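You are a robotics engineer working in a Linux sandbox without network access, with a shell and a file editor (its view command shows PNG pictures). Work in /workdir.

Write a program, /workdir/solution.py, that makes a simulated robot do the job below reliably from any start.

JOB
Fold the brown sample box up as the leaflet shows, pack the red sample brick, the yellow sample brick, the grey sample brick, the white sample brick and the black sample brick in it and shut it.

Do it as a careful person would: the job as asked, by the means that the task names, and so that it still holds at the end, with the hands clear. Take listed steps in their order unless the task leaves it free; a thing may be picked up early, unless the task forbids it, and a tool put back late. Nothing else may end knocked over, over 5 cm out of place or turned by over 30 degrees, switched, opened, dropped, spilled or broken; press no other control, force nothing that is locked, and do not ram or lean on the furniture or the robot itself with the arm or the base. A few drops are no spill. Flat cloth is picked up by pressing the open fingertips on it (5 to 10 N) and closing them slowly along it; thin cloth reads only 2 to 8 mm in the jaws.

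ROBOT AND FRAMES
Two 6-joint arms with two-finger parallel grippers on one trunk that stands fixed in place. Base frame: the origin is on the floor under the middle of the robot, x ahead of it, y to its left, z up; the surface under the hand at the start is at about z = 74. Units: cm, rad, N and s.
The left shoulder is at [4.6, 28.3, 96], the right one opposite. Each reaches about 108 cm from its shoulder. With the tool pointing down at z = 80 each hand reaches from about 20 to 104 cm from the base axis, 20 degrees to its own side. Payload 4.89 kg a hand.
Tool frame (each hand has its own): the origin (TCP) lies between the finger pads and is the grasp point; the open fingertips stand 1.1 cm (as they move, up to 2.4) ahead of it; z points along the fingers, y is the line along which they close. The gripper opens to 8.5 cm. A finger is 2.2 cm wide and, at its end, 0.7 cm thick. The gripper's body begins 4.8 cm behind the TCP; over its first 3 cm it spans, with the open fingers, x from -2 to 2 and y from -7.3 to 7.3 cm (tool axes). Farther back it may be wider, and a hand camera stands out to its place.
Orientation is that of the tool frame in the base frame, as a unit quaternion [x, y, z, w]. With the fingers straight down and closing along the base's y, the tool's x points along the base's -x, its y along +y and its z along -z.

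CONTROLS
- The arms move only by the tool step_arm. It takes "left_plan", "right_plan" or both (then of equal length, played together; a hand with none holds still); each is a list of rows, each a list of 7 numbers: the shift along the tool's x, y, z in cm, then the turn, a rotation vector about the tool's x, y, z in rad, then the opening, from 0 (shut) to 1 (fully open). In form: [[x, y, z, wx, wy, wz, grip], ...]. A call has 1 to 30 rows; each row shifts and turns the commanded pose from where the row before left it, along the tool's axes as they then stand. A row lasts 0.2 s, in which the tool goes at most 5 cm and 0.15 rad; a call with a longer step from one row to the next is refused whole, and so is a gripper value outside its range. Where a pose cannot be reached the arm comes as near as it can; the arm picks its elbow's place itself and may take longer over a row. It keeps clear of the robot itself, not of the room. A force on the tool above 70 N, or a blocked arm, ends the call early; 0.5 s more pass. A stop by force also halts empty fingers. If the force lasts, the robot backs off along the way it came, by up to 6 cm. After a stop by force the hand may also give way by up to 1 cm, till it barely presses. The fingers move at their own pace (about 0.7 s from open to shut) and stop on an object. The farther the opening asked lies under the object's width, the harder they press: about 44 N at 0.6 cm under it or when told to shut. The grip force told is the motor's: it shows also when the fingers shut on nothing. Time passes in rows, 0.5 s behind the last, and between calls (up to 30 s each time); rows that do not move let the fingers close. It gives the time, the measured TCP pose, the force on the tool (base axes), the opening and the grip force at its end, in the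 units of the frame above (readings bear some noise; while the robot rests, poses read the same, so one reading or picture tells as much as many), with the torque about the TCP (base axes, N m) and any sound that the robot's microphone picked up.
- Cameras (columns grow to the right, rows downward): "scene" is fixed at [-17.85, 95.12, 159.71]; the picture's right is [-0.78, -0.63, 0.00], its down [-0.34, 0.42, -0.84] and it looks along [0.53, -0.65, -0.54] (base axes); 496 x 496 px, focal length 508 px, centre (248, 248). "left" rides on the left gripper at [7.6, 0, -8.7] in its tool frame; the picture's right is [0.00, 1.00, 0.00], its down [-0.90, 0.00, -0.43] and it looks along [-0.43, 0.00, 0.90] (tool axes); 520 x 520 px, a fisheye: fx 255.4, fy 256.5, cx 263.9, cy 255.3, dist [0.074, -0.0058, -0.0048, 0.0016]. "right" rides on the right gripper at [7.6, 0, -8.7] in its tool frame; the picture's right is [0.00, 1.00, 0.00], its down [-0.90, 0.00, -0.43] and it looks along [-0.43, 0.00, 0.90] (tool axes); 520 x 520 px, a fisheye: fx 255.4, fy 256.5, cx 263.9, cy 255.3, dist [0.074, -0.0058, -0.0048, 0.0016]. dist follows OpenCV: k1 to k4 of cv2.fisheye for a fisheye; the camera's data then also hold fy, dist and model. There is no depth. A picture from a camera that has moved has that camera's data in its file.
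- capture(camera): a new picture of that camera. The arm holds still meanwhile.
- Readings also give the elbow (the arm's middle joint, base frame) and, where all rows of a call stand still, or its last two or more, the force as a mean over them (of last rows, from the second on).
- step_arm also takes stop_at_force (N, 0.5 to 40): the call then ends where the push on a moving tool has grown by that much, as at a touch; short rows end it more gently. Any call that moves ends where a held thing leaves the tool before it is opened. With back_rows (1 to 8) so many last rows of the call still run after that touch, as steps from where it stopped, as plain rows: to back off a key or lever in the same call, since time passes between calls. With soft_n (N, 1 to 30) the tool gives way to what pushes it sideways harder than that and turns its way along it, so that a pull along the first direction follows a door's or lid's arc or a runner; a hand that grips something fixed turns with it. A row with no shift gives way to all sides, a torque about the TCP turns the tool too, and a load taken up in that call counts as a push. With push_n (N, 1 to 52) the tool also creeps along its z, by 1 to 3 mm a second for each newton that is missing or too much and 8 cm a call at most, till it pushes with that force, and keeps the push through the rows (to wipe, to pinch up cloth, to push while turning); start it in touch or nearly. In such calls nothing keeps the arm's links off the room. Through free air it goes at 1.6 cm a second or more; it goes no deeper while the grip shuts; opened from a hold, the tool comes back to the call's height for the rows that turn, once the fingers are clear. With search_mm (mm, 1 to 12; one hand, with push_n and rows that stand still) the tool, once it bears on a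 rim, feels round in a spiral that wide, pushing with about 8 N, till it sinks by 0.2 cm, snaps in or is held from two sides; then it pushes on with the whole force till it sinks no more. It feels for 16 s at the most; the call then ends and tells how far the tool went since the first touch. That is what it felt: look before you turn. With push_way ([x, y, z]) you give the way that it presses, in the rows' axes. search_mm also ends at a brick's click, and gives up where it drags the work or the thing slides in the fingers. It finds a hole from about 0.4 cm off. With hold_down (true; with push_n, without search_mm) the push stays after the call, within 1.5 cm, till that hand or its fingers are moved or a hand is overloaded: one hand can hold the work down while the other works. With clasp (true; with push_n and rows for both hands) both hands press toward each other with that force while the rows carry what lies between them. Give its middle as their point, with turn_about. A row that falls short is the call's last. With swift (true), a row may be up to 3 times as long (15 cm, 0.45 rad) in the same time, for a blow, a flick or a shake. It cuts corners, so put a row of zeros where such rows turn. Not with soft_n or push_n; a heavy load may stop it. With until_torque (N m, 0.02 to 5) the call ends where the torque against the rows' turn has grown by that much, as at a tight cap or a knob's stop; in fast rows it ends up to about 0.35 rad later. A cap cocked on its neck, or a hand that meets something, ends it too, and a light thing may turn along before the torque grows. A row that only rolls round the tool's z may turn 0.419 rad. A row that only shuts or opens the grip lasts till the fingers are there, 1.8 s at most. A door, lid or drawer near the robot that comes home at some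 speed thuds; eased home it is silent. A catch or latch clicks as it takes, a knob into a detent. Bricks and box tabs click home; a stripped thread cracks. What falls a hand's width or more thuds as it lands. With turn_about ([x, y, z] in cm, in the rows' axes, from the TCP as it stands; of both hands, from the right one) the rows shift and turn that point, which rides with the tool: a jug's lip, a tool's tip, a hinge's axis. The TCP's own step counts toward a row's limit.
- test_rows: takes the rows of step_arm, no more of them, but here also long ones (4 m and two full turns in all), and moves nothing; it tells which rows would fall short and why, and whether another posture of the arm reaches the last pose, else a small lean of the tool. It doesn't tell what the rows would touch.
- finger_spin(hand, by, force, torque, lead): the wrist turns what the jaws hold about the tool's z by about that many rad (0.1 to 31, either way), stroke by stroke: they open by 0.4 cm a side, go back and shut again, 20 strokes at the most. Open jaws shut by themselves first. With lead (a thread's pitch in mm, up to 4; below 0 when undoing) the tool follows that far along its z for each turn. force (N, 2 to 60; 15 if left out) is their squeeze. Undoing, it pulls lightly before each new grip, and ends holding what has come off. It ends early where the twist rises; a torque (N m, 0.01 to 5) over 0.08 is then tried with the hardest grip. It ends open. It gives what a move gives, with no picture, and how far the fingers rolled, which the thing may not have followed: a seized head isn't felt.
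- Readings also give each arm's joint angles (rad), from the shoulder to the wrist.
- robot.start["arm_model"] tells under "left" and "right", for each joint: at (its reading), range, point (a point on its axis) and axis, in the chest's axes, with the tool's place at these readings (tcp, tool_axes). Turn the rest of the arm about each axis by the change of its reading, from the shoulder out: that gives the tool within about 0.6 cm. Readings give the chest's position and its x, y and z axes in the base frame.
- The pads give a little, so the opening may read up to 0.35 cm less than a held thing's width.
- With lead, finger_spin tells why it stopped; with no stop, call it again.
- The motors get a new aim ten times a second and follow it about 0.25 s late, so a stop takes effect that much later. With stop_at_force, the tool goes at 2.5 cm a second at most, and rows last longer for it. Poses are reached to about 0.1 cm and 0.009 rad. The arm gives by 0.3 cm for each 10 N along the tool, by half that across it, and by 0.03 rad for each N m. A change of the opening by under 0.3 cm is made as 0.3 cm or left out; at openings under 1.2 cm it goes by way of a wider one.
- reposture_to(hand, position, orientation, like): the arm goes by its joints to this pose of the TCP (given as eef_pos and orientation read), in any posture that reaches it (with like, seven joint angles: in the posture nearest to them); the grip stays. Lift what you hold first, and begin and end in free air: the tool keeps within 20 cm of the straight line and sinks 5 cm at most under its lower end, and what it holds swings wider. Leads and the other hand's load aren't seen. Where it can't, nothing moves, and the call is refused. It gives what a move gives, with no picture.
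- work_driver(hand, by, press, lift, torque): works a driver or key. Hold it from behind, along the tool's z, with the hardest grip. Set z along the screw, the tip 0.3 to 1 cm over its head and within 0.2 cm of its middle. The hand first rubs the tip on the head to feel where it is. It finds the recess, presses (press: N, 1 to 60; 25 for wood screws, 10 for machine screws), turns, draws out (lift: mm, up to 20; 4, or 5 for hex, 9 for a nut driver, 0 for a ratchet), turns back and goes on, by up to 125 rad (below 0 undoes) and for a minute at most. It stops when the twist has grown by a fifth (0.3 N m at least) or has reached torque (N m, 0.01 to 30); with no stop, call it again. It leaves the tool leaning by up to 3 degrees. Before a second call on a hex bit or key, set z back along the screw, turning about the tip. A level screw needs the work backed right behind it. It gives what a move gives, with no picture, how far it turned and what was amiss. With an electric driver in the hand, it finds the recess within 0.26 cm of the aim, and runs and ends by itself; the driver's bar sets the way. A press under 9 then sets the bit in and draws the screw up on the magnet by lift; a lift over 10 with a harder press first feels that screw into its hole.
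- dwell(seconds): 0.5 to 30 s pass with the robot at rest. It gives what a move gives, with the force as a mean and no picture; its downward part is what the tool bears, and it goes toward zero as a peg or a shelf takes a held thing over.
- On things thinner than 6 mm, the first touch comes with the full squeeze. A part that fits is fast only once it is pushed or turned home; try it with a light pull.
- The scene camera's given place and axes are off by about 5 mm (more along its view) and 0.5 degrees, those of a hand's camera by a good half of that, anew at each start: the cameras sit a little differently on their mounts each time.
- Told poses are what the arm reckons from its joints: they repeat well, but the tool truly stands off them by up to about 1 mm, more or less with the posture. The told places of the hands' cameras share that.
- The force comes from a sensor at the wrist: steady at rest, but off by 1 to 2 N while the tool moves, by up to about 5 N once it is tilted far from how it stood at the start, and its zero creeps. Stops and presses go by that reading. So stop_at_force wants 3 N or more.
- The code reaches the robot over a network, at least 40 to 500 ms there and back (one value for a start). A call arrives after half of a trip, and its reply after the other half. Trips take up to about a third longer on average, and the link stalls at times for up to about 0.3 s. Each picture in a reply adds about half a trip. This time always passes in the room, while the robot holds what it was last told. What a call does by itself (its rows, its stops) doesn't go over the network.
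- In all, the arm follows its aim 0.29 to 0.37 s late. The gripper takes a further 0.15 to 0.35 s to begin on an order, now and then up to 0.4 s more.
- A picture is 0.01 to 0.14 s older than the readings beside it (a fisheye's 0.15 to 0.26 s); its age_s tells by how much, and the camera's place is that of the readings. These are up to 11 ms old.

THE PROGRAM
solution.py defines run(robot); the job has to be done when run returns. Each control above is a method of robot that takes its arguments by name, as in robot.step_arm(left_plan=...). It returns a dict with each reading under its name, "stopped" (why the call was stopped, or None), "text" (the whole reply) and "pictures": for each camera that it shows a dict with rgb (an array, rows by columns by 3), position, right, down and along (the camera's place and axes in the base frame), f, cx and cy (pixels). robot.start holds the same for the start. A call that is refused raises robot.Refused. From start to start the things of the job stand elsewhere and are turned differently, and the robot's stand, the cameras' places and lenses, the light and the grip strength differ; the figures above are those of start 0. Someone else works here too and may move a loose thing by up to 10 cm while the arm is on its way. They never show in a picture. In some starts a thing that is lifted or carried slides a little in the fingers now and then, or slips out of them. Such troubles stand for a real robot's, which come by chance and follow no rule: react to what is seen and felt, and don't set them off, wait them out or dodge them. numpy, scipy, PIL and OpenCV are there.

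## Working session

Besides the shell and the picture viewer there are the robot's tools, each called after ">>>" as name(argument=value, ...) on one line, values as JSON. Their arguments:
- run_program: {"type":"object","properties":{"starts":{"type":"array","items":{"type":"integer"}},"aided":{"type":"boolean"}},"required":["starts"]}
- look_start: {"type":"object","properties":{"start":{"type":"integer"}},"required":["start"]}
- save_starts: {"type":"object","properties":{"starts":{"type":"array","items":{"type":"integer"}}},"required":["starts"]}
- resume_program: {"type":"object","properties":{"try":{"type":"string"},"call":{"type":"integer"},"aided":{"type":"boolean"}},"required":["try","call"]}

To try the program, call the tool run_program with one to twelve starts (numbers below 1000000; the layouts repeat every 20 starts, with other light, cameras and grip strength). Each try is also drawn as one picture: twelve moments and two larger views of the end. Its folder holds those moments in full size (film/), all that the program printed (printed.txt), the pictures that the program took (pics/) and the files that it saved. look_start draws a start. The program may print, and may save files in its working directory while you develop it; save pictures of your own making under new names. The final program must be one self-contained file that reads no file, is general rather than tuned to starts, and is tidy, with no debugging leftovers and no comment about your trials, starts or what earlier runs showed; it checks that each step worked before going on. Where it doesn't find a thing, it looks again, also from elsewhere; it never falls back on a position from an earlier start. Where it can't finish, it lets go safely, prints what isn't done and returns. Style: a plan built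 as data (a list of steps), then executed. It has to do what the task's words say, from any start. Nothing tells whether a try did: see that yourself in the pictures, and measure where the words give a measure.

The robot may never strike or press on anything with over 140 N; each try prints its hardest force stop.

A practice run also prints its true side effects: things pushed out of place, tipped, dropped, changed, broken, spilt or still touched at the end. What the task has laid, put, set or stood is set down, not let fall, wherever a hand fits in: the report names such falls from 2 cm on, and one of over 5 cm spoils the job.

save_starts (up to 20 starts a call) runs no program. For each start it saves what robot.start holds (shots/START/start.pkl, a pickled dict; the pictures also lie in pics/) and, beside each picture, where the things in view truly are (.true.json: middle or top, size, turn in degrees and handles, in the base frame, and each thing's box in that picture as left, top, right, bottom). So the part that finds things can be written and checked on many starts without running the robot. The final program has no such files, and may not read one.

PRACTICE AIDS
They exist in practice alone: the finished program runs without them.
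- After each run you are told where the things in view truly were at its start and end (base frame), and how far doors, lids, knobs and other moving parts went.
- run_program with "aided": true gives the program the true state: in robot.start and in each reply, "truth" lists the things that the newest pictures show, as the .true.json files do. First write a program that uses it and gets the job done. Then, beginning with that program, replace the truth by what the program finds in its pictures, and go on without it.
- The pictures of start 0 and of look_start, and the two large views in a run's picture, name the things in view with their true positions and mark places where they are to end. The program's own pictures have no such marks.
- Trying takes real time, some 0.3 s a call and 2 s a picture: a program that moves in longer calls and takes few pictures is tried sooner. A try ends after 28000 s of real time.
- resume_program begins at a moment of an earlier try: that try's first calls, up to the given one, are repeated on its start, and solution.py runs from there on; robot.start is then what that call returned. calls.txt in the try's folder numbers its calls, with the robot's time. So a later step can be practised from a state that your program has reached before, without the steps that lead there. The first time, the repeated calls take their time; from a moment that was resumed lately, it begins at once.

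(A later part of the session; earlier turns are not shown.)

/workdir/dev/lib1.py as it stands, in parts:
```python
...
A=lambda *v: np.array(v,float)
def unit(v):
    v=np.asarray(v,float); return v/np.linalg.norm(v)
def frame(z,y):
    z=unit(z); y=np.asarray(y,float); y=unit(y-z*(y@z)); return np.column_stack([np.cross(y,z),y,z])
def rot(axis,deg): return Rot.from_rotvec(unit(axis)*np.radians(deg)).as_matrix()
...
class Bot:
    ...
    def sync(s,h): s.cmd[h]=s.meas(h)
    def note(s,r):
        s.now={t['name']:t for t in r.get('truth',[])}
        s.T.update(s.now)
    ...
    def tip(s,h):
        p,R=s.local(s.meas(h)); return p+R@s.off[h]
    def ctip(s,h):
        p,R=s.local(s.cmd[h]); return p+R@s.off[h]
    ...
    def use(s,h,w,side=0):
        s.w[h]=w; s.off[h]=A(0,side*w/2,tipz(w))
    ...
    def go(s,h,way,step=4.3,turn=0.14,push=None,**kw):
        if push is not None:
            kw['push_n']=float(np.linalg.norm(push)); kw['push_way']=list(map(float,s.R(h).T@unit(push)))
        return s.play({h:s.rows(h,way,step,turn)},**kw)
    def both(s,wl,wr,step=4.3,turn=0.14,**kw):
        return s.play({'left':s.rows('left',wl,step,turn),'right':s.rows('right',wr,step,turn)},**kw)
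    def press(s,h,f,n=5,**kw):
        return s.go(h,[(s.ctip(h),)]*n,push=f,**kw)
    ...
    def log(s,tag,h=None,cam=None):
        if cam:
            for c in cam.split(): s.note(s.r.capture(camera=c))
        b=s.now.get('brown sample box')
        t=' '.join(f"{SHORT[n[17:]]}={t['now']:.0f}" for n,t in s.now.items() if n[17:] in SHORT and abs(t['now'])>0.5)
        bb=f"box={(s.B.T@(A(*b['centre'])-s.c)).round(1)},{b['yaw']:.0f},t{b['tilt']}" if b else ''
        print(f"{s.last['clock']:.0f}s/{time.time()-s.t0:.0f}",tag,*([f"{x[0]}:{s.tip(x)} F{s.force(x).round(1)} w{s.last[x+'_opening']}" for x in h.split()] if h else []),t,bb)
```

>>> run_program(starts=[3,23,43], aided=true)

```text
start 3: the program ran to its end; ended at 46 s after 25 calls; force stops 0; side effects: sample box is still touched; picture: runs/007_start3/film.png
truly, at the start (base frame, cm): brown sample box middle [48.6, -4.0, 74.1], turned -88.0 degrees; red sample brick middle [54.6, -27.9, 74.9], turned 36.0 degrees; brown sample box inside top [48.8, -4.0, 74.3], turned -88.0 degrees; yellow sample brick middle [44.5, -26.2, 74.9], turned 2.0 degrees; grey sample brick middle [63.9, -21.0, 74.9], turned -35.0 degrees; white sample brick middle [55.2, 24.6, 74.9], turned 44.0 degrees; black sample brick middle [46.6, 21.9, 74.9], turned -162.0 degrees; leaflet middle [76.5, 35.3, 87.3], turned -101.0 degrees; brown sample box left lid wing middle [67.6, 7.6, 74.1], turned to 0.0 degrees (shut 90.0, open 0.0); brown sample box left back ear middle [57.9, 8.3, 74.1], turned to 0.0 degrees (shut 90.0, open 0.0); brown sample box right back ear middle [58.7, -15.7, 74.1], turned to 0.0 degrees (shut 90.0, open 0.0); brown sample box right side middle [49.0, -16.0, 74.1], turned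 to 0.0 degrees (shut 90.0, open 0.0); brown sample box left side middle [48.2, 8.0, 74.1], turned to 0.0 degrees (shut 90.0, open 0.0); brown sample box right lid wing middle [68.3, -14.4, 74.1], turned to 0.0 degrees (shut 90.0, open 0.0); brown sample box lid middle [67.6, -3.4, 74.1], turned to 0.0 degrees (shut 90.0, open 0.0); brown sample box right front ear middle [39.0, -16.4, 74.1], turned to -0.0 degrees (shut 90.0, open 0.0)
truly, at the end (base frame, cm): brown sample box middle [48.7, -4.0, 74.1], turned -88.0 degrees; red sample brick middle [54.6, -27.9, 74.9], turned 36.0 degrees; brown sample box inside top [48.9, -4.0, 74.3], turned -88.0 degrees; yellow sample brick middle [44.5, -26.2, 74.9], turned 2.0 degrees; grey sample brick middle [63.9, -21.0, 74.9], turned -35.0 degrees; white sample brick middle [55.2, 24.6, 74.9], turned 44.0 degrees; black sample brick middle [46.6, 21.9, 74.9], turned -162.0 degrees; brown sample box left side middle [48.3, 8.0, 74.1], turned to 0.1 degrees (shut 90.0, open 0.0); brown sample box right side middle [49.1, -16.0, 74.2], turned to 1.3 degrees (shut 90.0, open 0.0); brown sample box left back ear middle [58.0, 8.3, 74.2], turned to 0.1 degrees (shut 90.0, open 0.0); brown sample box left front ear middle [38.3, 7.6, 74.2], turned to 0.0 degrees (shut 90.0, open 0.0); brown sample box right back ear middle [58.8, -15.7, 74.2], turned to 0.0 degrees (shut 90.0, open 0.0); brown sample box front wall middle [38.9, -4.3, 74.2], turned to 0.0 degrees (shut 90.0, open 0.0); brown sample box right front ear middle [39.1, -16.4, 74.2], turned to -0.0 degrees (shut 90.0, open 0.0); brown sample box back wall middle [58.5, -3.7, 74.1], turned to 0.1 degrees (shut 90.0, open 0.0); brown sample box wall top middle [36.2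, -4.4, 74.2], turned to -0.0 degrees (shut 90.0, open 0.0)
truly, parts that move: brown sample box left lid wing turns from 90 (shut) to 0 (open) degrees: 0 at the start, 0 to 0 on the way, 0 at the end; brown sample box left back ear turns from 90 (shut) to 0 (open) degrees: 0 at the start, 0 to 0.1 on the way, 0.1 at the end; brown sample box right back ear turns from 90 (shut) to 0 (open) degrees: 0 at the start, 0 to 0 on the way, 0 at the end; brown sample box right side turns from 90 (shut) to 0 (open) degrees: 0 at the start, 0 to 13 on the way, 1.3 at the end; brown sample box left side turns from 90 (shut) to 0 (open) degrees: 0 at the start, 0 to 0.1 on the way, 0.1 at the end; brown sample box right lid wing turns from 90 (shut) to 0 (open) degrees: 0 at the start, 0 to 0 on the way, 0 at the end; brown sample box lid turns from 90 (shut) to 0 (open) degrees: 0 at the start, 0 to 0 on the way, 0 at the end; brown sample box right front ear turns from 90 (shut) to 0 (open) degrees: -0 at the start, -0 to -0 on the way, -0 at the end
variant 6 5 12
3s/5 above l:[-5.97 -0.04  0.75] F[-2.3 -0.3  0.4] w0.0 r:[14.91 -0.08  0.42] F[ 0.1 -0.2  0.4] w6.04  box=[0.  0.  0.1],-88,t0
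5s/8 L hold l:[-5.97 -0.02  0.36] F[-4.6 -5.6 25.8] w0.0  box=[0.  0.  0.1],-88,t0
8s/12 R table r:[14.88 -0.05  0.01] F[-0.2 -1.   4.2] w6.08  box=[0.  0.  0.1],-88,t0
9s/14 R up r:[14.35 -0.07  0.01] F[1.3 0.4 2.1] w6.08  box=[0.  0.  0.1],-88,t0
12s/19 R edge r:[14.16 -0.07 -0.06] F[11.8  0.4  0.3] w6.32 l:[-5.97 -0.01  0.36] F[-4.9 -5.1 26. ] w0.0  box=[0.  0.  0.1],-88,t0
14s/22 lift r:[14.13 -0.07  0.44] F[10.4  0.9 -0.7] w6.28 Rs=6 box=[0.  0.  0.1],-88,t0
16s/26 lift r:[14.02 -0.06  1.01] F[10.2  0.7 -1.6] w6.28 Rs=13 box=[0.  0.  0.1],-88,t0
17s/29 lift r:[13.57 -0.12  1.57] F[ 0.   0.3 -0.1] w6.04 Rs=1 box=[0.  0.  0.1],-88,t0
19s/33 to 45 r:[11.17  0.02  1.45] F[ 0.5 -0.1 -0.4] w6.04 Rs=1 box=[0.  0.  0.1],-88,t0
21s/36    back Rs=1 box=[0.  0.1 0.1],-88,t0
23s/39 to 70 r:[10.77  0.01  2.91] F[ 0.4  0.3 -0.3] w6.04 Rs=1 box=[0.  0.1 0.1],-88,t0
25s/42    back Rs=1 box=[0.  0.1 0.1],-88,t0
27s/44 to 90 r:[ 9.78 -0.03  3.12] F[ 0.2  0.4 -0.3] w6.04 Rs=1 box=[0.  0.1 0.1],-88,t0
29s/47    back Rs=1 box=[0.  0.1 0.1],-88,t0
31s/51 to 105 r:[ 8.98 -0.    3.07] F[-0.2  0.   0.4] w6.04 Rs=1 box=[0.  0.1 0.1],-88,t0
33s/54    back Rs=1 box=[0.  0.1 0.1],-88,t0
35s/57 to 120 r:[8.26 0.01 2.83] F[ 0.2 -0.   0. ] w6.04 Rs=1 box=[0.  0.1 0.1],-88,t0
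37s/61    back Rs=1 box=[0.  0.1 0.1],-88,t0
39s/63 to 135 r:[ 7.69 -0.03  2.37] F[0.1 0.1 0.3] w6.04 Rs=1 box=[0.  0.1 0.1],-88,t0
41s/65    back Rs=1 box=[0.  0.1 0.1],-88,t0
43s/69 to 150 r:[7.07 0.01 1.81] F[ 0.3  0.3 -0.3] w6.04 Rs=1 box=[0.  0.1 0.1],-88,t0
45s/72    back Rs=1 box=[0.  0.1 0.1],-88,t0
45s/76 end Rs=1 box=[0.  0.1 0.1],-88,t0

start 23: the program ran to its end; ended at 43 s after 25 calls; force stops 0; side effects: sample box is still touched; picture: runs/007_start23/film.png
truly, at the start (base frame, cm): brown sample box middle [48.6, -4.0, 74.1], turned -88.0 degrees; red sample brick middle [54.6, -27.9, 74.9], turned 36.0 degrees; brown sample box inside top [48.8, -4.0, 74.3], turned -88.0 degrees; yellow sample brick middle [44.6, -26.2, 74.9], turned 2.0 degrees; grey sample brick middle [63.9, -20.9, 74.9], turned -35.0 degrees; white sample brick middle [55.2, 24.6, 74.9], turned 44.0 degrees; black sample brick middle [46.6, 21.9, 74.9], turned -162.0 degrees; leaflet middle [76.5, 35.3, 87.3], turned -101.0 degrees; brown sample box left back ear middle [57.9, 8.3, 74.1], turned to 0.0 degrees (shut 90.0, open 0.0); brown sample box left side middle [48.2, 8.0, 74.1], turned to 0.0 degrees (shut 90.0, open 0.0); brown sample box left lid wing middle [67.6, 7.6, 74.1], turned to 0.0 degrees (shut 90.0, open 0.0); brown sample box right lid wing middle [68.3, -14.3, 74.1], turned to 0.0 degrees (shut 90.0, open 0.0); brown sample box right back ear middle [58.7, -15.7, 74.1], turned to 0.0 degrees (shut 90.0, open 0.0); brown sample box left front ear middle [38.2, 7.6, 74.1], turned to -0.0 degrees (shut 90.0, open 0.0); brown sample box right side middle [49.0, -16.0, 74.1], turned to 0.0 degrees (shut 90.0, open 0.0); brown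 sample box back wall middle [58.4, -3.7, 74.1], turned to -0.0 degrees (shut 90.0, open 0.0)
truly, at the end (base frame, cm): brown sample box middle [48.8, -3.2, 74.1], turned -89.0 degrees; red sample brick middle [54.6, -27.9, 74.9], turned 36.0 degrees; brown sample box inside top [48.9, -3.2, 74.3], turned -89.0 degrees; yellow sample brick middle [44.6, -26.2, 74.9], turned 2.0 degrees; grey sample brick middle [63.9, -20.9, 74.9], turned -35.0 degrees; white sample brick middle [55.2, 24.6, 74.9], turned 44.0 degrees; black sample brick middle [46.6, 21.9, 74.9], turned -162.0 degrees; brown sample box left side middle [48.5, 8.8, 74.2], turned to 0.6 degrees (shut 90.0, open 0.0); brown sample box right side middle [49.0, -15.2, 74.4], turned to 6.2 degrees (shut 90.0, open 0.0); brown sample box left back ear middle [58.2, 9.0, 74.2], turned to 0.6 degrees (shut 90.0, open 0.0); brown sample box left front ear middle [38.5, 8.6, 74.2], turned to 0.5 degrees (shut 90.0, open 0.0); brown sample box front wall middle [39.0, -3.4, 74.2], turned to 0.7 degrees (shut 90.0, open 0.0); brown sample box back wall middle [58.5, -3.0, 74.2], turned to 0.1 degrees (shut 90.0, open 0.0); brown sample box right front ear middle [39.1, -15.4, 74.4], turned to -0.1 degrees (shut 90.0, open 0.0); brown sample box right back ear middle [58.8, -15.0, 74.4], turned to 0.0 degrees (shut 90.0, open 0.0); brown sample box wall top middle [36.3, -3.5, 74.2], turned to -0.1 degrees (shut 90.0, open 0.0)
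truly, parts that move: brown sample box left back ear turns from 90 (shut) to 0 (open) degrees: 0 at the start, 0 to 0.6 on the way, 0.6 at the end; brown sample box left side turns from 90 (shut) to 0 (open) degrees: 0 at the start, 0 to 0.6 on the way, 0.6 at the end; brown sample box left lid wing turns from 90 (shut) to 0 (open) degrees: 0 at the start, 0 to 0 on the way, 0 at the end; brown sample box right lid wing turns from 90 (shut) to 0 (open) degrees: 0 at the start, 0 to 0 on the way, 0 at the end; brown sample box right back ear turns from 90 (shut) to 0 (open) degrees: 0 at the start, 0 to 0.1 on the way, 0 at the end; brown sample box left front ear turns from 90 (shut) to 0 (open) degrees: -0 at the start, -0 to 0.5 on the way, 0.5 at the end; brown sample box right side turns from 90 (shut) to 0 (open) degrees: 0 at the start, 0 to 20.3 on the way, 6.2 at the end; brown sample box back wall turns from 90 (shut) to 0 (open) degrees: -0 at the start, -0 to 0.1 on the way, 0.1 at the end
variant 8 4 16
3s/5 above l:[-5.97 -0.04  0.75] F[0.3 0.2 0.2] w0.0 r:[14.96 -0.09  0.42] F[ 0.2  0.1 -0.3] w8.03  box=[0.  0.  0.1],-88,t0
5s/8 L hold l:[-5.98 -0.05  0.32] F[-1.4 -5.5 24.3] w0.0  box=[0.  0.  0.1],-88,t0
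8s/12 R table r:[14.99 -0.09 -0.07] F[0.2 0.3 4.1] w8.09  box=[0.  0.  0.1],-88,t0
9s/14 R up r:[14.4  -0.09 -0.06] F[ 1.5 -0.1  2.4] w8.09  box=[0.  0.  0.1],-88,t0
11s/17 R edge r:[14.16 -0.08 -0.08] F[13.7  0.1  1. ] w8.25 l:[-6.   -0.03  0.32] F[-2.7 -4.6 24.6] w0.0  box=[0.  0.  0.1],-88,t0
12s/20 lift r:[14.07 -0.05  0.37] F[14.5  0.7 -0.4] w8.25 Rs=6 box=[-0.1  0.   0.1],-88,t0
14s/23 lift r:[13.93 -0.08  1.01] F[13.9  1.8 -1.1] w8.25 Rs=14 box=[-0.1  0.1  0.1],-88,t0
16s/26 lift r:[13.75 -0.05  1.53] F[13.5  0.6  0.5] w8.25 Rs=20 box=[-0.1  0.1  0.1],-88,t0
17s/29 to 45 r:[10.71 -0.05  1.46] F[ 0.1 -0.4 -0.7] w8.09 Rs=6 Ls=1 LBe=1 Fw=1 box=[-0.9  0.1  0.1],-89,t0
19s/32    back Rs=6 Ls=1 LBe=1 Fw=1 box=[-0.9  0.1  0.1],-89,t0
21s/34 to 70 r:[10.44 -0.04  2.94] F[ 0.2  0.1 -0.6] w8.09 Ls=1 Rs=6 LBe=1 Fw=1 box=[-0.9  0.1  0.1],-89,t0
23s/37    back Rs=6 Ls=1 LBe=1 Fw=1 box=[-0.9  0.1  0.1],-89,t0
25s/40 to 90 r:[ 9.37 -0.03  3.15] F[ 0.4  0.7 -0.1] w8.09 Ls=1 Rs=6 LBe=1 Fw=1 box=[-0.9  0.1  0.1],-89,t0
27s/42    back Rs=6 Ls=1 LBe=1 Fw=1 box=[-0.9  0.1  0.1],-89,t0
29s/45 to 105 r:[ 8.65 -0.04  3.12] F[ 0.2 -0.2 -0.2] w8.09 Ls=1 Rs=6 LBe=1 Fw=1 box=[-0.9  0.1  0.1],-89,t0
31s/48    back Rs=6 Ls=1 LBe=1 Fw=1 box=[-0.8  0.1  0.1],-89,t0
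33s/52 to 120 r:[ 7.9  -0.01  2.81] F[ 0.   0.2 -0.4] w8.09 Ls=1 Rs=6 LBe=1 Fw=1 box=[-0.8  0.2  0.1],-89,t0
34s/55    back Ls=1 Rs=6 LBe=1 Fw=1 box=[-0.8  0.2  0.1],-89,t0
36s/58 to 135 r:[ 7.22 -0.08  2.37] F[ 0.7  0.6 -0.2] w8.09 Ls=1 Rs=6 Fw=1 LBe=1 box=[-0.8  0.2  0.1],-89,t0
38s/61    back Ls=1 Rs=6 LBe=1 Fw=1 box=[-0.8  0.2  0.1],-89,t0
40s/64 to 150 r:[ 6.75 -0.08  1.76] F[ 0.3 -0.  -0.4] w8.09 Ls=1 Rs=6 Fw=1 LBe=1 box=[-0.8  0.2  0.1],-89,t0
42s/67    back Ls=1 Rs=6 LBe=1 Fw=1 box=[-0.8  0.2  0.1],-89,t0
42s/71 end Ls=1 Rs=6 LBe=1 Fw=1 box=[-0.8  0.2  0.1],-89,t0

start 43: the program ran to its end; ended at 40 s after 25 calls; force stops 0; side effects: sample box is still touched; picture: runs/007_start43/film.png
truly, at the start (base frame, cm): brown sample box middle [48.6, -4.0, 74.1], turned -88.0 degrees; red sample brick middle [54.6, -27.9, 74.9], turned 36.0 degrees; brown sample box inside top [48.8, -4.0, 74.3], turned -88.0 degrees; yellow sample brick middle [44.6, -26.2, 74.9], turned 2.0 degrees; grey sample brick middle [63.9, -20.9, 74.9], turned -35.0 degrees; white sample brick middle [55.2, 24.6, 74.9], turned 44.0 degrees; black sample brick middle [46.6, 21.9, 74.9], turned -162.0 degrees; leaflet middle [76.5, 35.3, 87.3], turned -101.0 degrees; brown sample box left lid wing middle [67.6, 7.6, 74.1], turned to 0.0 degrees (shut 90.0, open 0.0); brown sample box left back ear middle [57.9, 8.3, 74.1], turned to 0.0 degrees (shut 90.0, open 0.0); brown sample box left side middle [48.2, 8.0, 74.1], turned to 0.0 degrees (shut 90.0, open 0.0); brown sample box right lid wing middle [68.3, -14.3, 74.1], turned to 0.0 degrees (shut 90.0, open 0.0); brown sample box right back ear middle [58.7, -15.7, 74.1], turned to 0.0 degrees (shut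 90.0, open 0.0); brown sample box lid middle [67.6, -3.4, 74.1], turned to 0.0 degrees (shut 90.0, open 0.0); brown sample box back wall middle [58.4, -3.7, 74.1], turned to -0.0 degrees (shut 90.0, open 0.0); brown sample box right side middle [49.0, -16.0, 74.1], turned to 0.0 degrees (shut 90.0, open 0.0)
truly, at the end (base frame, cm): brown sample box middle [48.7, -4.0, 74.1], turned -88.0 degrees; red sample brick middle [54.6, -27.9, 74.9], turned 36.0 degrees; brown sample box inside top [48.8, -4.0, 74.3], turned -88.0 degrees; yellow sample brick middle [44.6, -26.2, 74.9], turned 2.0 degrees; grey sample brick middle [63.9, -20.9, 74.9], turned -35.0 degrees; white sample brick middle [55.2, 24.6, 74.9], turned 44.0 degrees; black sample brick middle [46.6, 21.9, 74.9], turned -162.0 degrees; brown sample box left side middle [48.3, 8.0, 74.2], turned to 0.1 degrees (shut 90.0, open 0.0); brown sample box right side middle [49.1, -16.0, 74.2], turned to 0.0 degrees (shut 90.0, open 0.0); brown sample box left back ear middle [58.0, 8.3, 74.2], turned to 0.1 degrees (shut 90.0, open 0.0); brown sample box left front ear middle [38.3, 7.6, 74.2], turned to 0.0 degrees (shut 90.0, open 0.0); brown sample box right back ear middle [58.8, -15.7, 74.2], turned to 0.1 degrees (shut 90.0, open 0.0); brown sample box front wall middle [38.9, -4.4, 74.2], turned to 0.0 degrees (shut 90.0, open 0.0); brown sample box right front ear middle [39.1, -16.4, 74.2], turned to -0.0 degrees (shut 90.0, open 0.0); brown sample box back wall middle [58.4, -3.7, 74.1], turned to 0.1 degrees (shut 90.0, open 0.0); brown sample box wall top middle [36.2, -4.4, 74.2], turned to -0.0 degrees (shut 90.0, open 0.0)
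truly, parts that move: brown sample box left lid wing turns from 90 (shut) to 0 (open) degrees: 0 at the start, 0 to 0 on the way, 0 at the end; brown sample box left back ear turns from 90 (shut) to 0 (open) degrees: 0 at the start, 0 to 0.1 on the way, 0.1 at the end; brown sample box left side turns from 90 (shut) to 0 (open) degrees: 0 at the start, 0 to 0.1 on the way, 0.1 at the end; brown sample box right lid wing turns from 90 (shut) to 0 (open) degrees: 0 at the start, 0 to 0 on the way, 0 at the end; brown sample box right back ear turns from 90 (shut) to 0 (open) degrees: 0 at the start, 0 to 0.1 on the way, 0.1 at the end; brown sample box lid turns from 90 (shut) to 0 (open) degrees: 0 at the start, 0 to 0 on the way, 0 at the end; brown sample box back wall turns from 90 (shut) to 0 (open) degrees: -0 at the start, -0 to 0.1 on the way, 0.1 at the end; brown sample box right side turns from 90 (shut) to 0 (open) degrees: 0 at the start, 0 to 12.5 on the way, 0 at the end
variant 6 8 9
3s/4 above l:[-5.93 -0.03  0.69] F[ 0.8 -0.6  0.2] w0.0 r:[14.95 -0.    0.38] F[-1.   0.1  0.1] w6.04  box=[0.  0.  0.1],-88,t0
5s/7 L hold l:[-5.93 -0.04  0.38] F[-2.2 -6.1 25.1] w0.0  box=[0.  0.  0.1],-88,t0
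7s/10 R table r:[14.99 -0.05  0.01] F[-0.5 -1.   4.3] w6.04  box=[0.  0.  0.1],-88,t0
8s/13 R up r:[14.42 -0.04  0.03] F[0.9 0.3 2.8] w6.08  box=[0.  0.  0.1],-88,t0
10s/16 R edge r:[14.2  -0.07  0.01] F[8.5 0.3 2.7] w6.16 l:[-5.93 -0.03  0.38] F[-2.7 -5.6 25.1] w0.0  box=[0.  0.  0.1],-88,t0
12s/18 lift r:[14.18 -0.08  0.54] F[ 8.4  1.  -1.5] w6.16 Rs=6 box=[0.  0.  0.1],-88,t0
13s/21 lift r:[14.08 -0.08  1.08] F[ 5.3  0.4 -2. ] w6.12 Rs=12 box=[0.  0.  0.1],-88,t0
15s/25 lift r:[13.74 -0.04  1.69] F[-0.8 -0.4  0. ] w6.04  box=[0.  0.  0.1],-88,t0
16s/27 to 45 r:[11.14  0.03  1.41] F[-0.6 -0.4  0.2] w6.04  box=[0.  0.  0.1],-88,t0
18s/30    back  box=[0.  0.  0.1],-88,t0
20s/34 to 70 r:[10.73  0.04  2.81] F[-0.2 -0.4  0.2] w6.04  box=[0.  0.  0.1],-88,t0
22s/37    back  box=[0.  0.  0.1],-88,t0
23s/40 to 90 r:[9.74 0.   3.  ] F[-0.8  0.  -0.5] w6.04  box=[0.  0.1 0.1],-88,t0
25s/43    back  box=[0.  0.1 0.1],-88,t0
27s/46 to 105 r:[8.92 0.02 2.92] F[-0.5  0.2  0.1] w6.04  box=[0.  0.1 0.1],-88,t0
29s/49    back  box=[0.  0.1 0.1],-88,t0
31s/53 to 120 r:[ 8.24 -0.01  2.76] F[-0.3 -0.2  0.1] w6.04  box=[0.  0.1 0.1],-88,t0
32s/55    back  box=[0.  0.1 0.1],-88,t0
34s/59 to 135 r:[7.66 0.04 2.28] F[-0.9  0.  -0.2] w6.04  box=[0.  0.1 0.1],-88,t0
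36s/61    back  box=[0.  0.1 0.1],-88,t0
38s/63 to 150 r:[7.12 0.03 1.65] F[-0.6  0.   0.5] w6.04  box=[0.  0.1 0.1],-88,t0
39s/65    back  box=[0.  0.1 0.1],-88,t0
39s/68 end  box=[0.  0.1 0.1],-88,t0
```

```bash
cd /workdir; cat > dev/e6.py <<'E'
def arc(u0,r,a,t=0.0):
    s,c=np.sin(np.radians(a)),np.cos(np.radians(a))
    return A(u0+r*c+t*s,0,0.125+r*s-t*c)
def run(robot):
    b=Bot(robot)
    w,phi,F,follow=[(8.5,3,15,0),(4.4,4,12,0.8),(0,3,12,0.8)][b.var]
    print('variant',w,phi,F)
    D=frame((0,0,-1),(-1,0,0))
    RL=rot((0,1,0),-35)@D
    if w==0: D=frame((0,0,-1),(0,-1,0)); phi=-2
    RR=rot((0,1,0),phi)@D
    b.use('left',0); b.use('right',w,-1)
    if w==0: b.off['right']=A(-1.1,0,2.4)
    x0=14.9
    b.both([((-6,0,12),RL),((-6,0,0.7),RL)],[((x0,0,12),RR),((x0,0,0.4),RR)]); b.log('above',cam='right')
    b.press('left',(0,0,-25),6,hold_down=True)
    b.press('right',(0,0,-4),8); b.log('R table','right')
    z=b.tip('right')[2]
    b.go('right',[((14.3,0,z-0.05),)],step=0.3)
    b.press('right',(-F,0,0),5); b.log('R edge','right')
    t=b.ctip('right')
    b.go('right',[(t+arc(0,4.6,a)-arc(0,4.6,0),rot((0,1,0),-follow*a)@RR) for a in range(4,33,4)],push=(-F,0,0)); b.log('lift','right')
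    b.sync('right')
    b.go('right',[(b.tip('right')+A(1.5,0,0),)]); b.log('off')
    D=frame((0,0,-1),(-1,0,0)); b.use('right',6,-1); RR=rot((0,1,0),12)@D
    b.go('right',[((15.5,0,2),RR),((15,0,0.15),RR),((14.3,0,0.15),RR)],step=1)
    b.press('right',(-6,0,0),4); b.log('R edge2','right')
    t=b.ctip('right')
    b.go('right',[(t+arc(0,4.6,a+8)-arc(0,4.6,8),rot((0,1,0),a*0.6)@RR) for a in range(4,33,4)],push=(-6,0,0)); b.log('lift2','right')
    b.sync('right')
    r=3.0
    for a in [60,90,105,120,135,150]:
        p=arc(9.65,r,a,0.125)
        b.go('right',[(p,)],step=0.6); b.log(f'to {a}','right')
        b.go('right',[(arc(9.65,r,a-35,0.125),)],step=0.6); b.log('   back')
E
cat dev/lib1.py dev/e6.py > solution.py
```

```text
(no output)
```

>>> run_program(starts=[3,23,43], aided=true)

```text
start 3: the program ran to its end; ended at 43 s after 23 calls; force stops 0; side effects: sample box is still touched; sample box right side is still touched; picture: runs/008_start3/film.png
truly, at the start (base frame, cm): brown sample box middle [48.6, -4.0, 74.1], turned -88.0 degrees; red sample brick middle [54.6, -27.9, 74.9], turned 36.0 degrees; brown sample box inside top [48.8, -4.0, 74.3], turned -88.0 degrees; yellow sample brick middle [44.5, -26.2, 74.9], turned 2.0 degrees; grey sample brick middle [63.9, -21.0, 74.9], turned -35.0 degrees; white sample brick middle [55.2, 24.6, 74.9], turned 44.0 degrees; black sample brick middle [46.6, 21.9, 74.9], turned -162.0 degrees; leaflet middle [76.5, 35.3, 87.3], turned -101.0 degrees; brown sample box left lid wing middle [67.6, 7.6, 74.1], turned to 0.0 degrees (shut 90.0, open 0.0); brown sample box left back ear middle [57.9, 8.3, 74.1], turned to 0.0 degrees (shut 90.0, open 0.0); brown sample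 box right back ear middle [58.7, -15.7, 74.1], turned to 0.0 degrees (shut 90.0, open 0.0); brown sample box right side middle [49.0, -16.0, 74.1], turned to 0.0 degrees (shut 90.0, open 0.0); brown sample box left side middle [48.2, 8.0, 74.1], turned to 0.0 degrees (shut 90.0, open 0.0); brown sample box right lid wing middle [68.3, -14.4, 74.1], turned to 0.0 degrees (shut 90.0, open 0.0); brown sample box lid middle [67.6, -3.4, 74.1], turned to 0.0 degrees (shut 90.0, open 0.0); brown sample box right front ear middle [39.0, -16.4, 74.1], turned to -0.0 degrees (shut 90.0, open 0.0)
truly, at the end (base frame, cm): brown sample box middle [48.7, -3.9, 74.1], turned -88.0 degrees; red sample brick middle [54.6, -27.9, 74.9], turned 36.0 degrees; brown sample box inside top [48.9, -3.9, 74.3], turned -88.0 degrees; yellow sample brick middle [44.5, -26.2, 74.9], turned 2.0 degrees; grey sample brick middle [63.9, -21.0, 74.9], turned -35.0 degrees; white sample brick middle [55.2, 24.6, 74.9], turned 44.0 degrees; black sample brick middle [46.6, 21.9, 74.9], turned -162.0 degrees; brown sample box right side middle [49.0, -12.7, 76.4], turned to 111.5 degrees (shut 90.0, open 0.0); brown sample box left side middle [48.3, 8.1, 74.2], turned to 1.0 degrees (shut 90.0, open 0.0); brown sample box right back ear middle [58.7, -12.4, 76.3], turned to -0.8 degrees (shut 90.0, open 0.0); brown sample box right front ear middle [39.0, -13.0, 76.4], turned to -0.8 degrees (shut 90.0, open 0.0); brown sample box left back ear middle [58.0, 8.4, 74.2], turned to 0.1 degrees (shut 90.0, open 0.0); brown sample box left front ear middle [38.3, 7.8, 74.2], turned to 0.0 degrees (shut 90.0, open 0.0); brown sample box front wall middle [38.9, -4.2, 74.2], turned to 0.1 degrees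 (shut 90.0, open 0.0); brown sample box back wall middle [58.5, -3.6, 74.1], turned to 0.1 degrees (shut 90.0, open 0.0); brown sample box wall top middle [36.2, -4.3, 74.2], turned to -0.0 degrees (shut 90.0, open 0.0)
truly, parts that move: brown sample box left lid wing turns from 90 (shut) to 0 (open) degrees: 0 at the start, 0 to 0 on the way, 0 at the end; brown sample box left back ear turns from 90 (shut) to 0 (open) degrees: 0 at the start, 0 to 0.1 on the way, 0.1 at the end; brown sample box right back ear turns from 90 (shut) to 0 (open) degrees: 0 at the start, -5.2 to 0 on the way, -0.8 at the end; brown sample box right side turns from 90 (shut) to 0 (open) degrees: 0 at the start, 0 to 137.7 on the way, 111.5 at the end; brown sample box left side turns from 90 (shut) to 0 (open) degrees: 0 at the start, 0 to 1 on the way, 1 at the end; brown sample box right lid wing turns from 90 (shut) to 0 (open) degrees: 0 at the start, 0 to 0 on the way, 0 at the end; brown sample box lid turns from 90 (shut) to 0 (open) degrees: 0 at the start, 0 to 0 on the way, 0 at the end; brown sample box right front ear turns from 90 (shut) to 0 (open) degrees: -0 at the start, -5.2 to -0 on the way, -0.8 at the end
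variant 8.5 3 15
3s/5 above  box=[0.  0.  0.1],-88,t0
8s/12 R table r:[14.89 -0.02 -0.02] F[ 0.4 -0.8  4.6] w8.55  box=[0.  0.  0.1],-88,t0
11s/17 R edge r:[14.22 -0.05 -0.03] F[14.7 -1.1  2.9] w8.55  box=[-0.1  0.1  0.1],-88,t0
14s/22 lift r:[13.5  -0.07  2.35] F[10.  -0.3  0.4] w8.55 Rs=30 box=[-0.1  0.1  0.1],-88,t0
15s/24 off Rs=9 box=[-0.1  0.1  0.1],-88,t0
18s/31 R edge2 r:[13.97  0.    0.13] F[3.6 0.9 0.1] w6.12 Rs=10 box=[-0.1  0.1  0.1],-88,t0
21s/36 lift2 r:[12.96 -0.03  2.34] F[ 2.9  1.3 -3. ] w6.12 Rs=36 box=[-0.1  0.1  0.2],-88,t0
23s/39 to 60 r:[11.3   0.02  2.73] F[ 4.5  0.2 -0.4] w6.16 Rs=58 box=[-0.1  0.1  0.1],-88,t0
24s/43    back Rs=37 box=[-0.1  0.1  0.1],-88,t0
26s/47 to 90 r:[ 9.82 -0.    3.11] F[ 5.   1.2 -3.3] w6.16 Rs=83 Ls=1 box=[-0.1  0.1  0.3],-88,t1
28s/50    back Rs=56 Ls=1 box=[-0.1  0.1  0.1],-88,t0
30s/54 to 105 r:[ 9.07 -0.02  3.12] F[ 4.7  0.6 -0.4] w6.16 Rs=98 Ls=1 box=[-0.1  0.1  0.1],-88,t0
32s/57    back Rs=70 Ls=1 box=[-0.1  0.1  0.1],-88,t0
34s/60 to 120 r:[8.35 0.02 2.9 ] F[ 4.9  1.  -0.9] w6.16 Rs=113 Ls=1 box=[-0.1  0.1  0.1],-88,t0
35s/64    back Rs=82 Ls=1 box=[-0.1  0.1  0.1],-88,t0
37s/67 to 135 r:[7.67 0.01 2.47] F[4.1 0.7 0.9] w6.12 Rs=129 Ls=1 box=[-0.1  0.1  0.1],-88,t0
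39s/70    back Rs=96 Ls=1 box=[-0.1  0.1  0.1],-88,t0
41s/73 to 150 r:[7.33 0.03 2.09] F[ 8.9 -2.9  7.3] w6.24 Rs=138 Ls=1 RBe=-5 RFe=-5 box=[-0.1  0.1  0.1],-88,t0
43s/76    back Rs=112 Ls=1 RBe=-1 RFe=-1 box=[-0.1  0.1  0.1],-88,t0

start 23: the program ran to its end; ended at 43 s after 23 calls; force stops 0; side effects: sample box is still touched; sample box right side is still touched; picture: runs/008_start23/film.png
truly, at the start (base frame, cm): brown sample box middle [48.6, -4.0, 74.1], turned -88.0 degrees; red sample brick middle [54.6, -27.9, 74.9], turned 36.0 degrees; brown sample box inside top [48.8, -4.0, 74.3], turned -88.0 degrees; yellow sample brick middle [44.6, -26.2, 74.9], turned 2.0 degrees; grey sample brick middle [63.9, -20.9, 74.9], turned -35.0 degrees; white sample brick middle [55.2, 24.6, 74.9], turned 44.0 degrees; black sample brick middle [46.6, 21.9, 74.9], turned -162.0 degrees; leaflet middle [76.5, 35.3, 87.3], turned -101.0 degrees; brown sample box left back ear middle [57.9, 8.3, 74.1], turned to 0.0 degrees (shut 90.0, open 0.0); brown sample box left side middle [48.2, 8.0, 74.1], turned to 0.0 degrees (shut 90.0, open 0.0); brown sample box left lid wing middle [67.6, 7.6, 74.1], turned to 0.0 degrees (shut 90.0, open 0.0); brown sample box right lid wing middle [68.3, -14.3, 74.1], turned to 0.0 degrees (shut 90.0, open 0.0); brown sample box right back ear middle [58.7, -15.7, 74.1], turned to 0.0 degrees (shut 90.0, open 0.0); brown sample box left front ear middle [38.2, 7.6, 74.1], turned to -0.0 degrees (shut 90.0, open 0.0); brown sample box right side middle [49.0, -16.0, 74.1], turned to 0.0 degrees (shut 90.0, open 0.0); brown sample box back wall middle [58.4, -3.7, 74.1], turned to -0.0 degrees (shut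 90.0, open 0.0)
truly, at the end (base frame, cm): brown sample box middle [48.7, -3.9, 74.1], turned -88.0 degrees; red sample brick middle [54.6, -27.9, 74.9], turned 36.0 degrees; brown sample box inside top [48.9, -3.9, 74.3], turned -88.0 degrees; yellow sample brick middle [44.6, -26.2, 74.9], turned 2.0 degrees; grey sample brick middle [63.9, -20.9, 74.9], turned -35.0 degrees; white sample brick middle [55.2, 24.6, 74.9], turned 44.0 degrees; black sample brick middle [46.6, 21.9, 74.9], turned -162.0 degrees; brown sample box right side middle [49.0, -12.6, 76.3], turned to 112.1 degrees (shut 90.0, open 0.0); brown sample box left side middle [48.3, 8.1, 74.2], turned to 1.0 degrees (shut 90.0, open 0.0); brown sample box right front ear middle [39.0, -13.0, 76.3], turned to -0.8 degrees (shut 90.0, open 0.0); brown sample box right back ear middle [58.7, -12.3, 76.3], turned to -0.7 degrees (shut 90.0, open 0.0); brown sample box left back ear middle [58.0, 8.4, 74.2], turned to 0.1 degrees (shut 90.0, open 0.0); brown sample box left front ear middle [38.3, 7.8, 74.2], turned to 0.0 degrees (shut 90.0, open 0.0); brown sample box front wall middle [38.9, -4.2, 74.2], turned to 0.1 degrees (shut 90.0, open 0.0); brown sample box back wall middle [58.5, -3.5, 74.1], turned to 0.1 degrees (shut 90.0, open 0.0); brown sample box wall top middle [36.2, -4.3, 74.2], turned to -0.0 degrees (shut 90.0, open 0.0)
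truly, parts that move: brown sample box left back ear turns from 90 (shut) to 0 (open) degrees: 0 at the start, 0 to 0.1 on the way, 0.1 at the end; brown sample box left side turns from 90 (shut) to 0 (open) degrees: 0 at the start, 0 to 1 on the way, 1 at the end; brown sample box left lid wing turns from 90 (shut) to 0 (open) degrees: 0 at the start, 0 to 0 on the way, 0 at the end; brown sample box right lid wing turns from 90 (shut) to 0 (open) degrees: 0 at the start, 0 to 0 on the way, 0 at the end; brown sample box right back ear turns from 90 (shut) to 0 (open) degrees: 0 at the start, -5.5 to 0 on the way, -0.7 at the end; brown sample box left front ear turns from 90 (shut) to 0 (open) degrees: -0 at the start, -0 to -0 on the way, 0 at the end; brown sample box right side turns from 90 (shut) to 0 (open) degrees: 0 at the start, 0 to 137.9 on the way, 112.1 at the end; brown sample box back wall turns from 90 (shut) to 0 (open) degrees: -0 at the start, -0 to 0.4 on the way, 0.1 at the end
variant 4.4 4 12
4s/5 above  box=[0.  0.  0.1],-88,t0
8s/12 R table r:[15.01 -0.02 -0.  ] F[-0.4  1.1  2.5] w4.4  box=[0.  0.  0.1],-88,t0
12s/18 R edge r:[14.24  0.   -0.01] F[11.   0.9 -0.3] w4.53  box=[0.  0.  0.1],-88,t0
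14s/24 lift r:[13.38 -0.01  2.36] F[-0.1  0.2  0.9] w4.4 Rs=4 box=[0.  0.  0.1],-88,t0
16s/27 off Rs=4 box=[0.  0.  0.1],-88,t0
20s/34 R edge2 r:[14.23  0.02  0.24] F[ 4.5  1.  -0.9] w6.04 Rs=5 box=[0.  0.1 0.1],-88,t0
22s/40 lift2 r:[13.48  0.03  2.37] F[ 4.   1.6 -4.3] w6.04 Rs=32 box=[0.  0.1 0.2],-88,t0
24s/44 to 60 r:[11.31 -0.03  2.78] F[ 5.7  0.9 -1.2] w6.08 Rs=58 box=[-0.1  0.1  0.1],-88,t0
26s/47    back Rs=39 box=[-0.1  0.1  0.1],-88,t0
28s/51 to 90 r:[ 9.79 -0.02  3.11] F[ 5.   1.  -4.9] w6.08 Rs=84 Ls=1 box=[-0.1  0.1  0.3],-88,t1
29s/55    back Rs=57 Ls=1 box=[-0.1  0.1  0.1],-88,t0
31s/59 to 105 r:[ 8.98 -0.06  3.11] F[ 5.1  1.2 -3.5] w6.08 Rs=100 Ls=1 box=[-0.1  0.1  0.1],-88,t0
33s/62    back Rs=71 Ls=1 box=[-0.1  0.1  0.1],-88,t0
34s/66 to 120 r:[ 8.35 -0.02  2.85] F[ 5.5  0.6 -2.4] w6.08 Rs=113 Ls=1 box=[-0.1  0.1  0.1],-88,t0
36s/70    back Rs=83 Ls=1 box=[-0.1  0.1  0.1],-88,t0
38s/73 to 135 r:[ 7.63 -0.01  2.46] F[ 5.5 -0.9 -1.2] w6.08 Rs=129 Ls=1 box=[-0.1  0.1  0.1],-88,t0
40s/77    back Rs=98 Ls=1 box=[-0.1  0.1  0.1],-88,t0
41s/81 to 150 r:[ 7.3  -0.01  2.15] F[ 8.5 -1.5  7. ] w6.08 Rs=138 Ls=1 RBe=-6 RFe=-6 box=[-0.1  0.1  0.1],-88,t0
43s/83    back Rs=112 Ls=1 RFe=-1 RBe=-1 box=[-0.1  0.1  0.1],-88,t0

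start 43: the program ran to its end; ended at 40 s after 23 calls; force stops 0; side effects: sample box is still touched; picture: runs/008_start43/film.png
truly, at the start (base frame, cm): brown sample box middle [48.6, -4.0, 74.1], turned -88.0 degrees; red sample brick middle [54.6, -27.9, 74.9], turned 36.0 degrees; brown sample box inside top [48.8, -4.0, 74.3], turned -88.0 degrees; yellow sample brick middle [44.6, -26.2, 74.9], turned 2.0 degrees; grey sample brick middle [63.9, -20.9, 74.9], turned -35.0 degrees; white sample brick middle [55.2, 24.6, 74.9], turned 44.0 degrees; black sample brick middle [46.6, 21.9, 74.9], turned -162.0 degrees; leaflet middle [76.5, 35.3, 87.3], turned -101.0 degrees; brown sample box left lid wing middle [67.6, 7.6, 74.1], turned to 0.0 degrees (shut 90.0, open 0.0); brown sample box left back ear middle [57.9, 8.3, 74.1], turned to 0.0 degrees (shut 90.0, open 0.0); brown sample box left side middle [48.2, 8.0, 74.1], turned to 0.0 degrees (shut 90.0, open 0.0); brown sample box right lid wing middle [68.3, -14.3, 74.1], turned to 0.0 degrees (shut 90.0, open 0.0); brown sample box right back ear middle [58.7, -15.7, 74.1], turned to 0.0 degrees (shut 90.0, open 0.0); brown sample box lid middle [67.6, -3.4, 74.1], turned to 0.0 degrees (shut 90.0, open 0.0); brown sample box back wall middle [58.4, -3.7, 74.1], turned to -0.0 degrees (shut 90.0, open 0.0); brown sample box right side middle [49.0, -16.0, 74.1], turned to 0.0 degrees (shut 90.0, open 0.0)
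truly, at the end (base frame, cm): brown sample box middle [48.7, -4.0, 74.1], turned -88.0 degrees; red sample brick middle [54.6, -27.9, 74.9], turned 36.0 degrees; brown sample box inside top [48.8, -4.0, 74.3], turned -88.0 degrees; yellow sample brick middle [44.6, -26.2, 74.9], turned 2.0 degrees; grey sample brick middle [63.9, -20.9, 74.9], turned -35.0 degrees; white sample brick middle [55.2, 24.6, 74.9], turned 44.0 degrees; black sample brick middle [46.6, 21.9, 74.9], turned -162.0 degrees; brown sample box left side middle [48.3, 8.0, 74.1], turned to 0.1 degrees (shut 90.0, open 0.0); brown sample box right side middle [49.1, -16.0, 74.2], turned to 0.0 degrees (shut 90.0, open 0.0); brown sample box left back ear middle [58.0, 8.3, 74.2], turned to 0.1 degrees (shut 90.0, open 0.0); brown sample box left front ear middle [38.3, 7.7, 74.2], turned to 0.0 degrees (shut 90.0, open 0.0); brown sample box front wall middle [38.9, -4.3, 74.2], turned to 0.0 degrees (shut 90.0, open 0.0); brown sample box back wall middle [58.4, -3.7, 74.1], turned to 0.1 degrees (shut 90.0, open 0.0); brown sample box right back ear middle [58.8, -15.6, 74.2], turned to 0.1 degrees (shut 90.0, open 0.0); brown sample box right front ear middle [39.1, -16.3, 74.2], turned to 0.0 degrees (shut 90.0, open 0.0); brown sample box wall top middle [36.2, -4.4, 74.2], turned to -0.0 degrees (shut 90.0, open 0.0)
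truly, parts that move: brown sample box left lid wing turns from 90 (shut) to 0 (open) degrees: 0 at the start, 0 to 0 on the way, 0 at the end; brown sample box left back ear turns from 90 (shut) to 0 (open) degrees: 0 at the start, 0 to 0.1 on the way, 0.1 at the end; brown sample box left side turns from 90 (shut) to 0 (open) degrees: 0 at the start, 0 to 0.1 on the way, 0.1 at the end; brown sample box right lid wing turns from 90 (shut) to 0 (open) degrees: 0 at the start, 0 to 0 on the way, 0 at the end; brown sample box right back ear turns from 90 (shut) to 0 (open) degrees: 0 at the start, 0 to 0.1 on the way, 0.1 at the end; brown sample box lid turns from 90 (shut) to 0 (open) degrees: 0 at the start, 0 to 0 on the way, 0 at the end; brown sample box back wall turns from 90 (shut) to 0 (open) degrees: -0 at the start, -0 to 0.1 on the way, 0.1 at the end; brown sample box right side turns from 90 (shut) to 0 (open) degrees: 0 at the start, 0 to 0 on the way, 0 at the end
variant 0 3 12
4s/6 above  box=[0.  0.  0.1],-88,t0
8s/14 R table r:[14.97 -0.02 -0.01] F[-0.4  0.4  2.5] w0.0  box=[0.  0.  0.1],-88,t0
11s/20 R edge r:[14.36 -0.05  0.01] F[11.4 -1.3  5.1] w0.0  box=[0.  0.  0.1],-88,t0
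13s/26 lift r:[12.91 -0.08  2.23] F[-0.1 -0.8  0. ] w0.0  box=[0.  0.  0.1],-88,t0
14s/28 off  box=[0.  0.1 0.1],-88,t0
20s/38 R edge2 r:[13.86  0.09  0.33] F[ 2.3 -1.1  4.5] w6.08  box=[0.  0.1 0.1],-88,t0
22s/43 lift2 r:[11.66  0.01  2.61] F[-0.9 -0.9 -0.3] w6.0  box=[0.  0.1 0.1],-88,t0
23s/44 to 60 r:[11.28  0.11  2.7 ] F[-0.7 -0.4 -0.3] w6.0  box=[0.  0.1 0.1],-88,t0
24s/47    back  box=[0.  0.1 0.1],-88,t0
26s/51 to 90 r:[9.77 0.01 3.19] F[-0.9 -0.5 -0.1] w6.0  box=[0.  0.1 0.1],-88,t0
28s/53    back  box=[0.  0.1 0.1],-88,t0
29s/56 to 105 r:[9.02 0.02 3.11] F[-1.3 -0.3 -0.4] w6.0  box=[0.  0.1 0.1],-88,t0
31s/59    back  box=[0.  0.1 0.1],-88,t0
32s/62 to 120 r:[8.3  0.   2.84] F[-0.7 -0.4  0.1] w6.0  box=[0.  0.1 0.1],-88,t0
34s/65    back  box=[0.  0.1 0.1],-88,t0
36s/68 to 135 r:[ 7.66 -0.03  2.42] F[-1.   0.1 -0.1] w6.0  box=[0.  0.1 0.1],-88,t0
37s/72    back  box=[0.  0.1 0.1],-88,t0
39s/75 to 150 r:[7.2  0.06 1.79] F[-2.  -0.2  0. ] w6.0  box=[0.  0.1 0.1],-88,t0
40s/78    back  box=[0.  0.1 0.1],-88,t0
```

```bash
cd /workdir; cat > dev/sk1.py <<'E'
Z=A(0,0,1); U=A(1,0,0); V=A(0,1,0); MID=0.125
class Crease:
    def __init__(s,o,d,L,side=-1):
        s.o=A(o[0],o[1],MID); s.d=A(*d); s.L=L; s.side=side; s.ax=np.cross(Z,s.d)
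    def at(s,r,a,t=0.0):
        sn,c=np.sin(np.radians(a)),np.cos(np.radians(a))
        return s.o+s.d*(r*c+t*sn)+Z*(r*sn-t*c)
    def tool(s,lean): return rot(s.ax,lean)@frame(-Z,s.d*s.side)
def hold(b,h,p,away,tilt=20,y=None,F=22):
    b.use(h,0); away=unit(away)
    R=rot(np.cross(Z,away),tilt)@frame(-Z,away if y is None else y)
    p=A(p[0],p[1],0.25)
    b.go(h,[(A(*b.ctip(h)[:2],max(10,b.ctip(h)[2])),),(p+Z*10,R),(p+Z*0.45,R)])
    b.press(h,(0,0,-F),6,hold_down=True)
def unhold(b,h):
    b.sync(h); b.go(h,[(b.ctip(h)+Z*10,)])
def pry(b,h,c,F=15,top=32):
    b.use(h,8.5,c.side); R=c.tool(3)
    p=c.at(c.L+0.6,0); p[2]=0.3
    b.go(h,[(p+Z*9,R),(p,R)])
    b.press(h,(0,0,-4),6); z=b.tip(h)[2]
    p=c.at(c.L+0.05,0); p[2]=z-0.05
    b.go(h,[(p,)],step=0.3)
    b.press(h,-c.d*F,5); b.log('edge',h)
    t=b.ctip(h)
    b.go(h,[(t+c.at(c.L,a)-c.at(c.L,0),) for a in np.linspace(0,top,9)[1:]],push=-c.d*F); b.log('pry',h)
    b.sync(h)
    return z
def scoop(b,h,c,z,F=6,rest=8,w=6):
    b.go(h,[(b.tip(h)+c.d*1.5,)]); b.log('off')
    b.use(h,w,c.side); R=c.tool(12)
    p=c.at(c.L+0.8,0); p[2]=z+0.15
    b.go(h,[(p+Z*1.5,R),(p,R),(p-c.d*0.8,R)],step=1)
    b.press(h,-c.d*F,4); t=b.ctip(h)
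    b.go(h,[(t+c.at(c.L,a+rest)-c.at(c.L,rest),c.tool(12+a*0.6)) for a in range(4,37,4)],push=-c.d*F); b.log('scoop',h)
    b.sync(h)
def bend(b,h,c,a0,a1,r=3.0,lean=None):
    b.go(h,[(c.at(r,a,MID),None if lean is None else c.tool(lean)) for a in np.linspace(a0,a1,max(2,int(abs(a1-a0)/10)+1))],step=0.8)
E
cat > dev/e7.py <<'E'
def run(robot):
    b=Bot(robot)
    if b.var==1:
        D=frame(-Z,-U)
        b.use('right',0); b.use('left',8.5)
        a=np.radians(25.5)
        for k,(yy,w) in enumerate([(V,0),(V,8.5),(U,0),(U,8.5),(-V,0)]):
            b.use('right',w); b.off['right']=A(0,0,0)
            R=frame(U*np.cos(a)+Z*np.sin(a)*0,V) 
            R=frame(U*np.cos(a)-Z*np.sin(a),V)
            if R[2,0]>0: R=frame(U*np.cos(a)-Z*np.sin(a),-V)
            R=frame(U*np.cos(a)-Z*np.sin(a),V); R=R if R[2,0]>0 else R@rot(Z,180)
            b.both([((-12,-5,22),R)],[((8,-5,18),frame(-Z,yy))]); b.log('look',cam='left')
        return
    hold(b,'left',(-3,0),-U,20,y=-U)
    c=Crease((9.65,0),U,4.6)
    b.log('h',cam='scene')
    z=pry(b,'right',c); scoop(b,'right',c,z)
    for a,wait in [(100,0),(125,0),(125,10),(125,0),(135,0)]:
        bend(b,'right',c,60,a); b.log(f'at {a}','right')
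        if wait: b.last=robot.dwell(seconds=wait); b.note(b.last); b.log('held','right')
        bend(b,'right',c,a,55); b.log('released')
        b.last=robot.dwell(seconds=6); b.note(b.last); b.log('later')
E
cat dev/lib1.py dev/sk1.py dev/e7.py > solution.py
```

```text
(no output)
```

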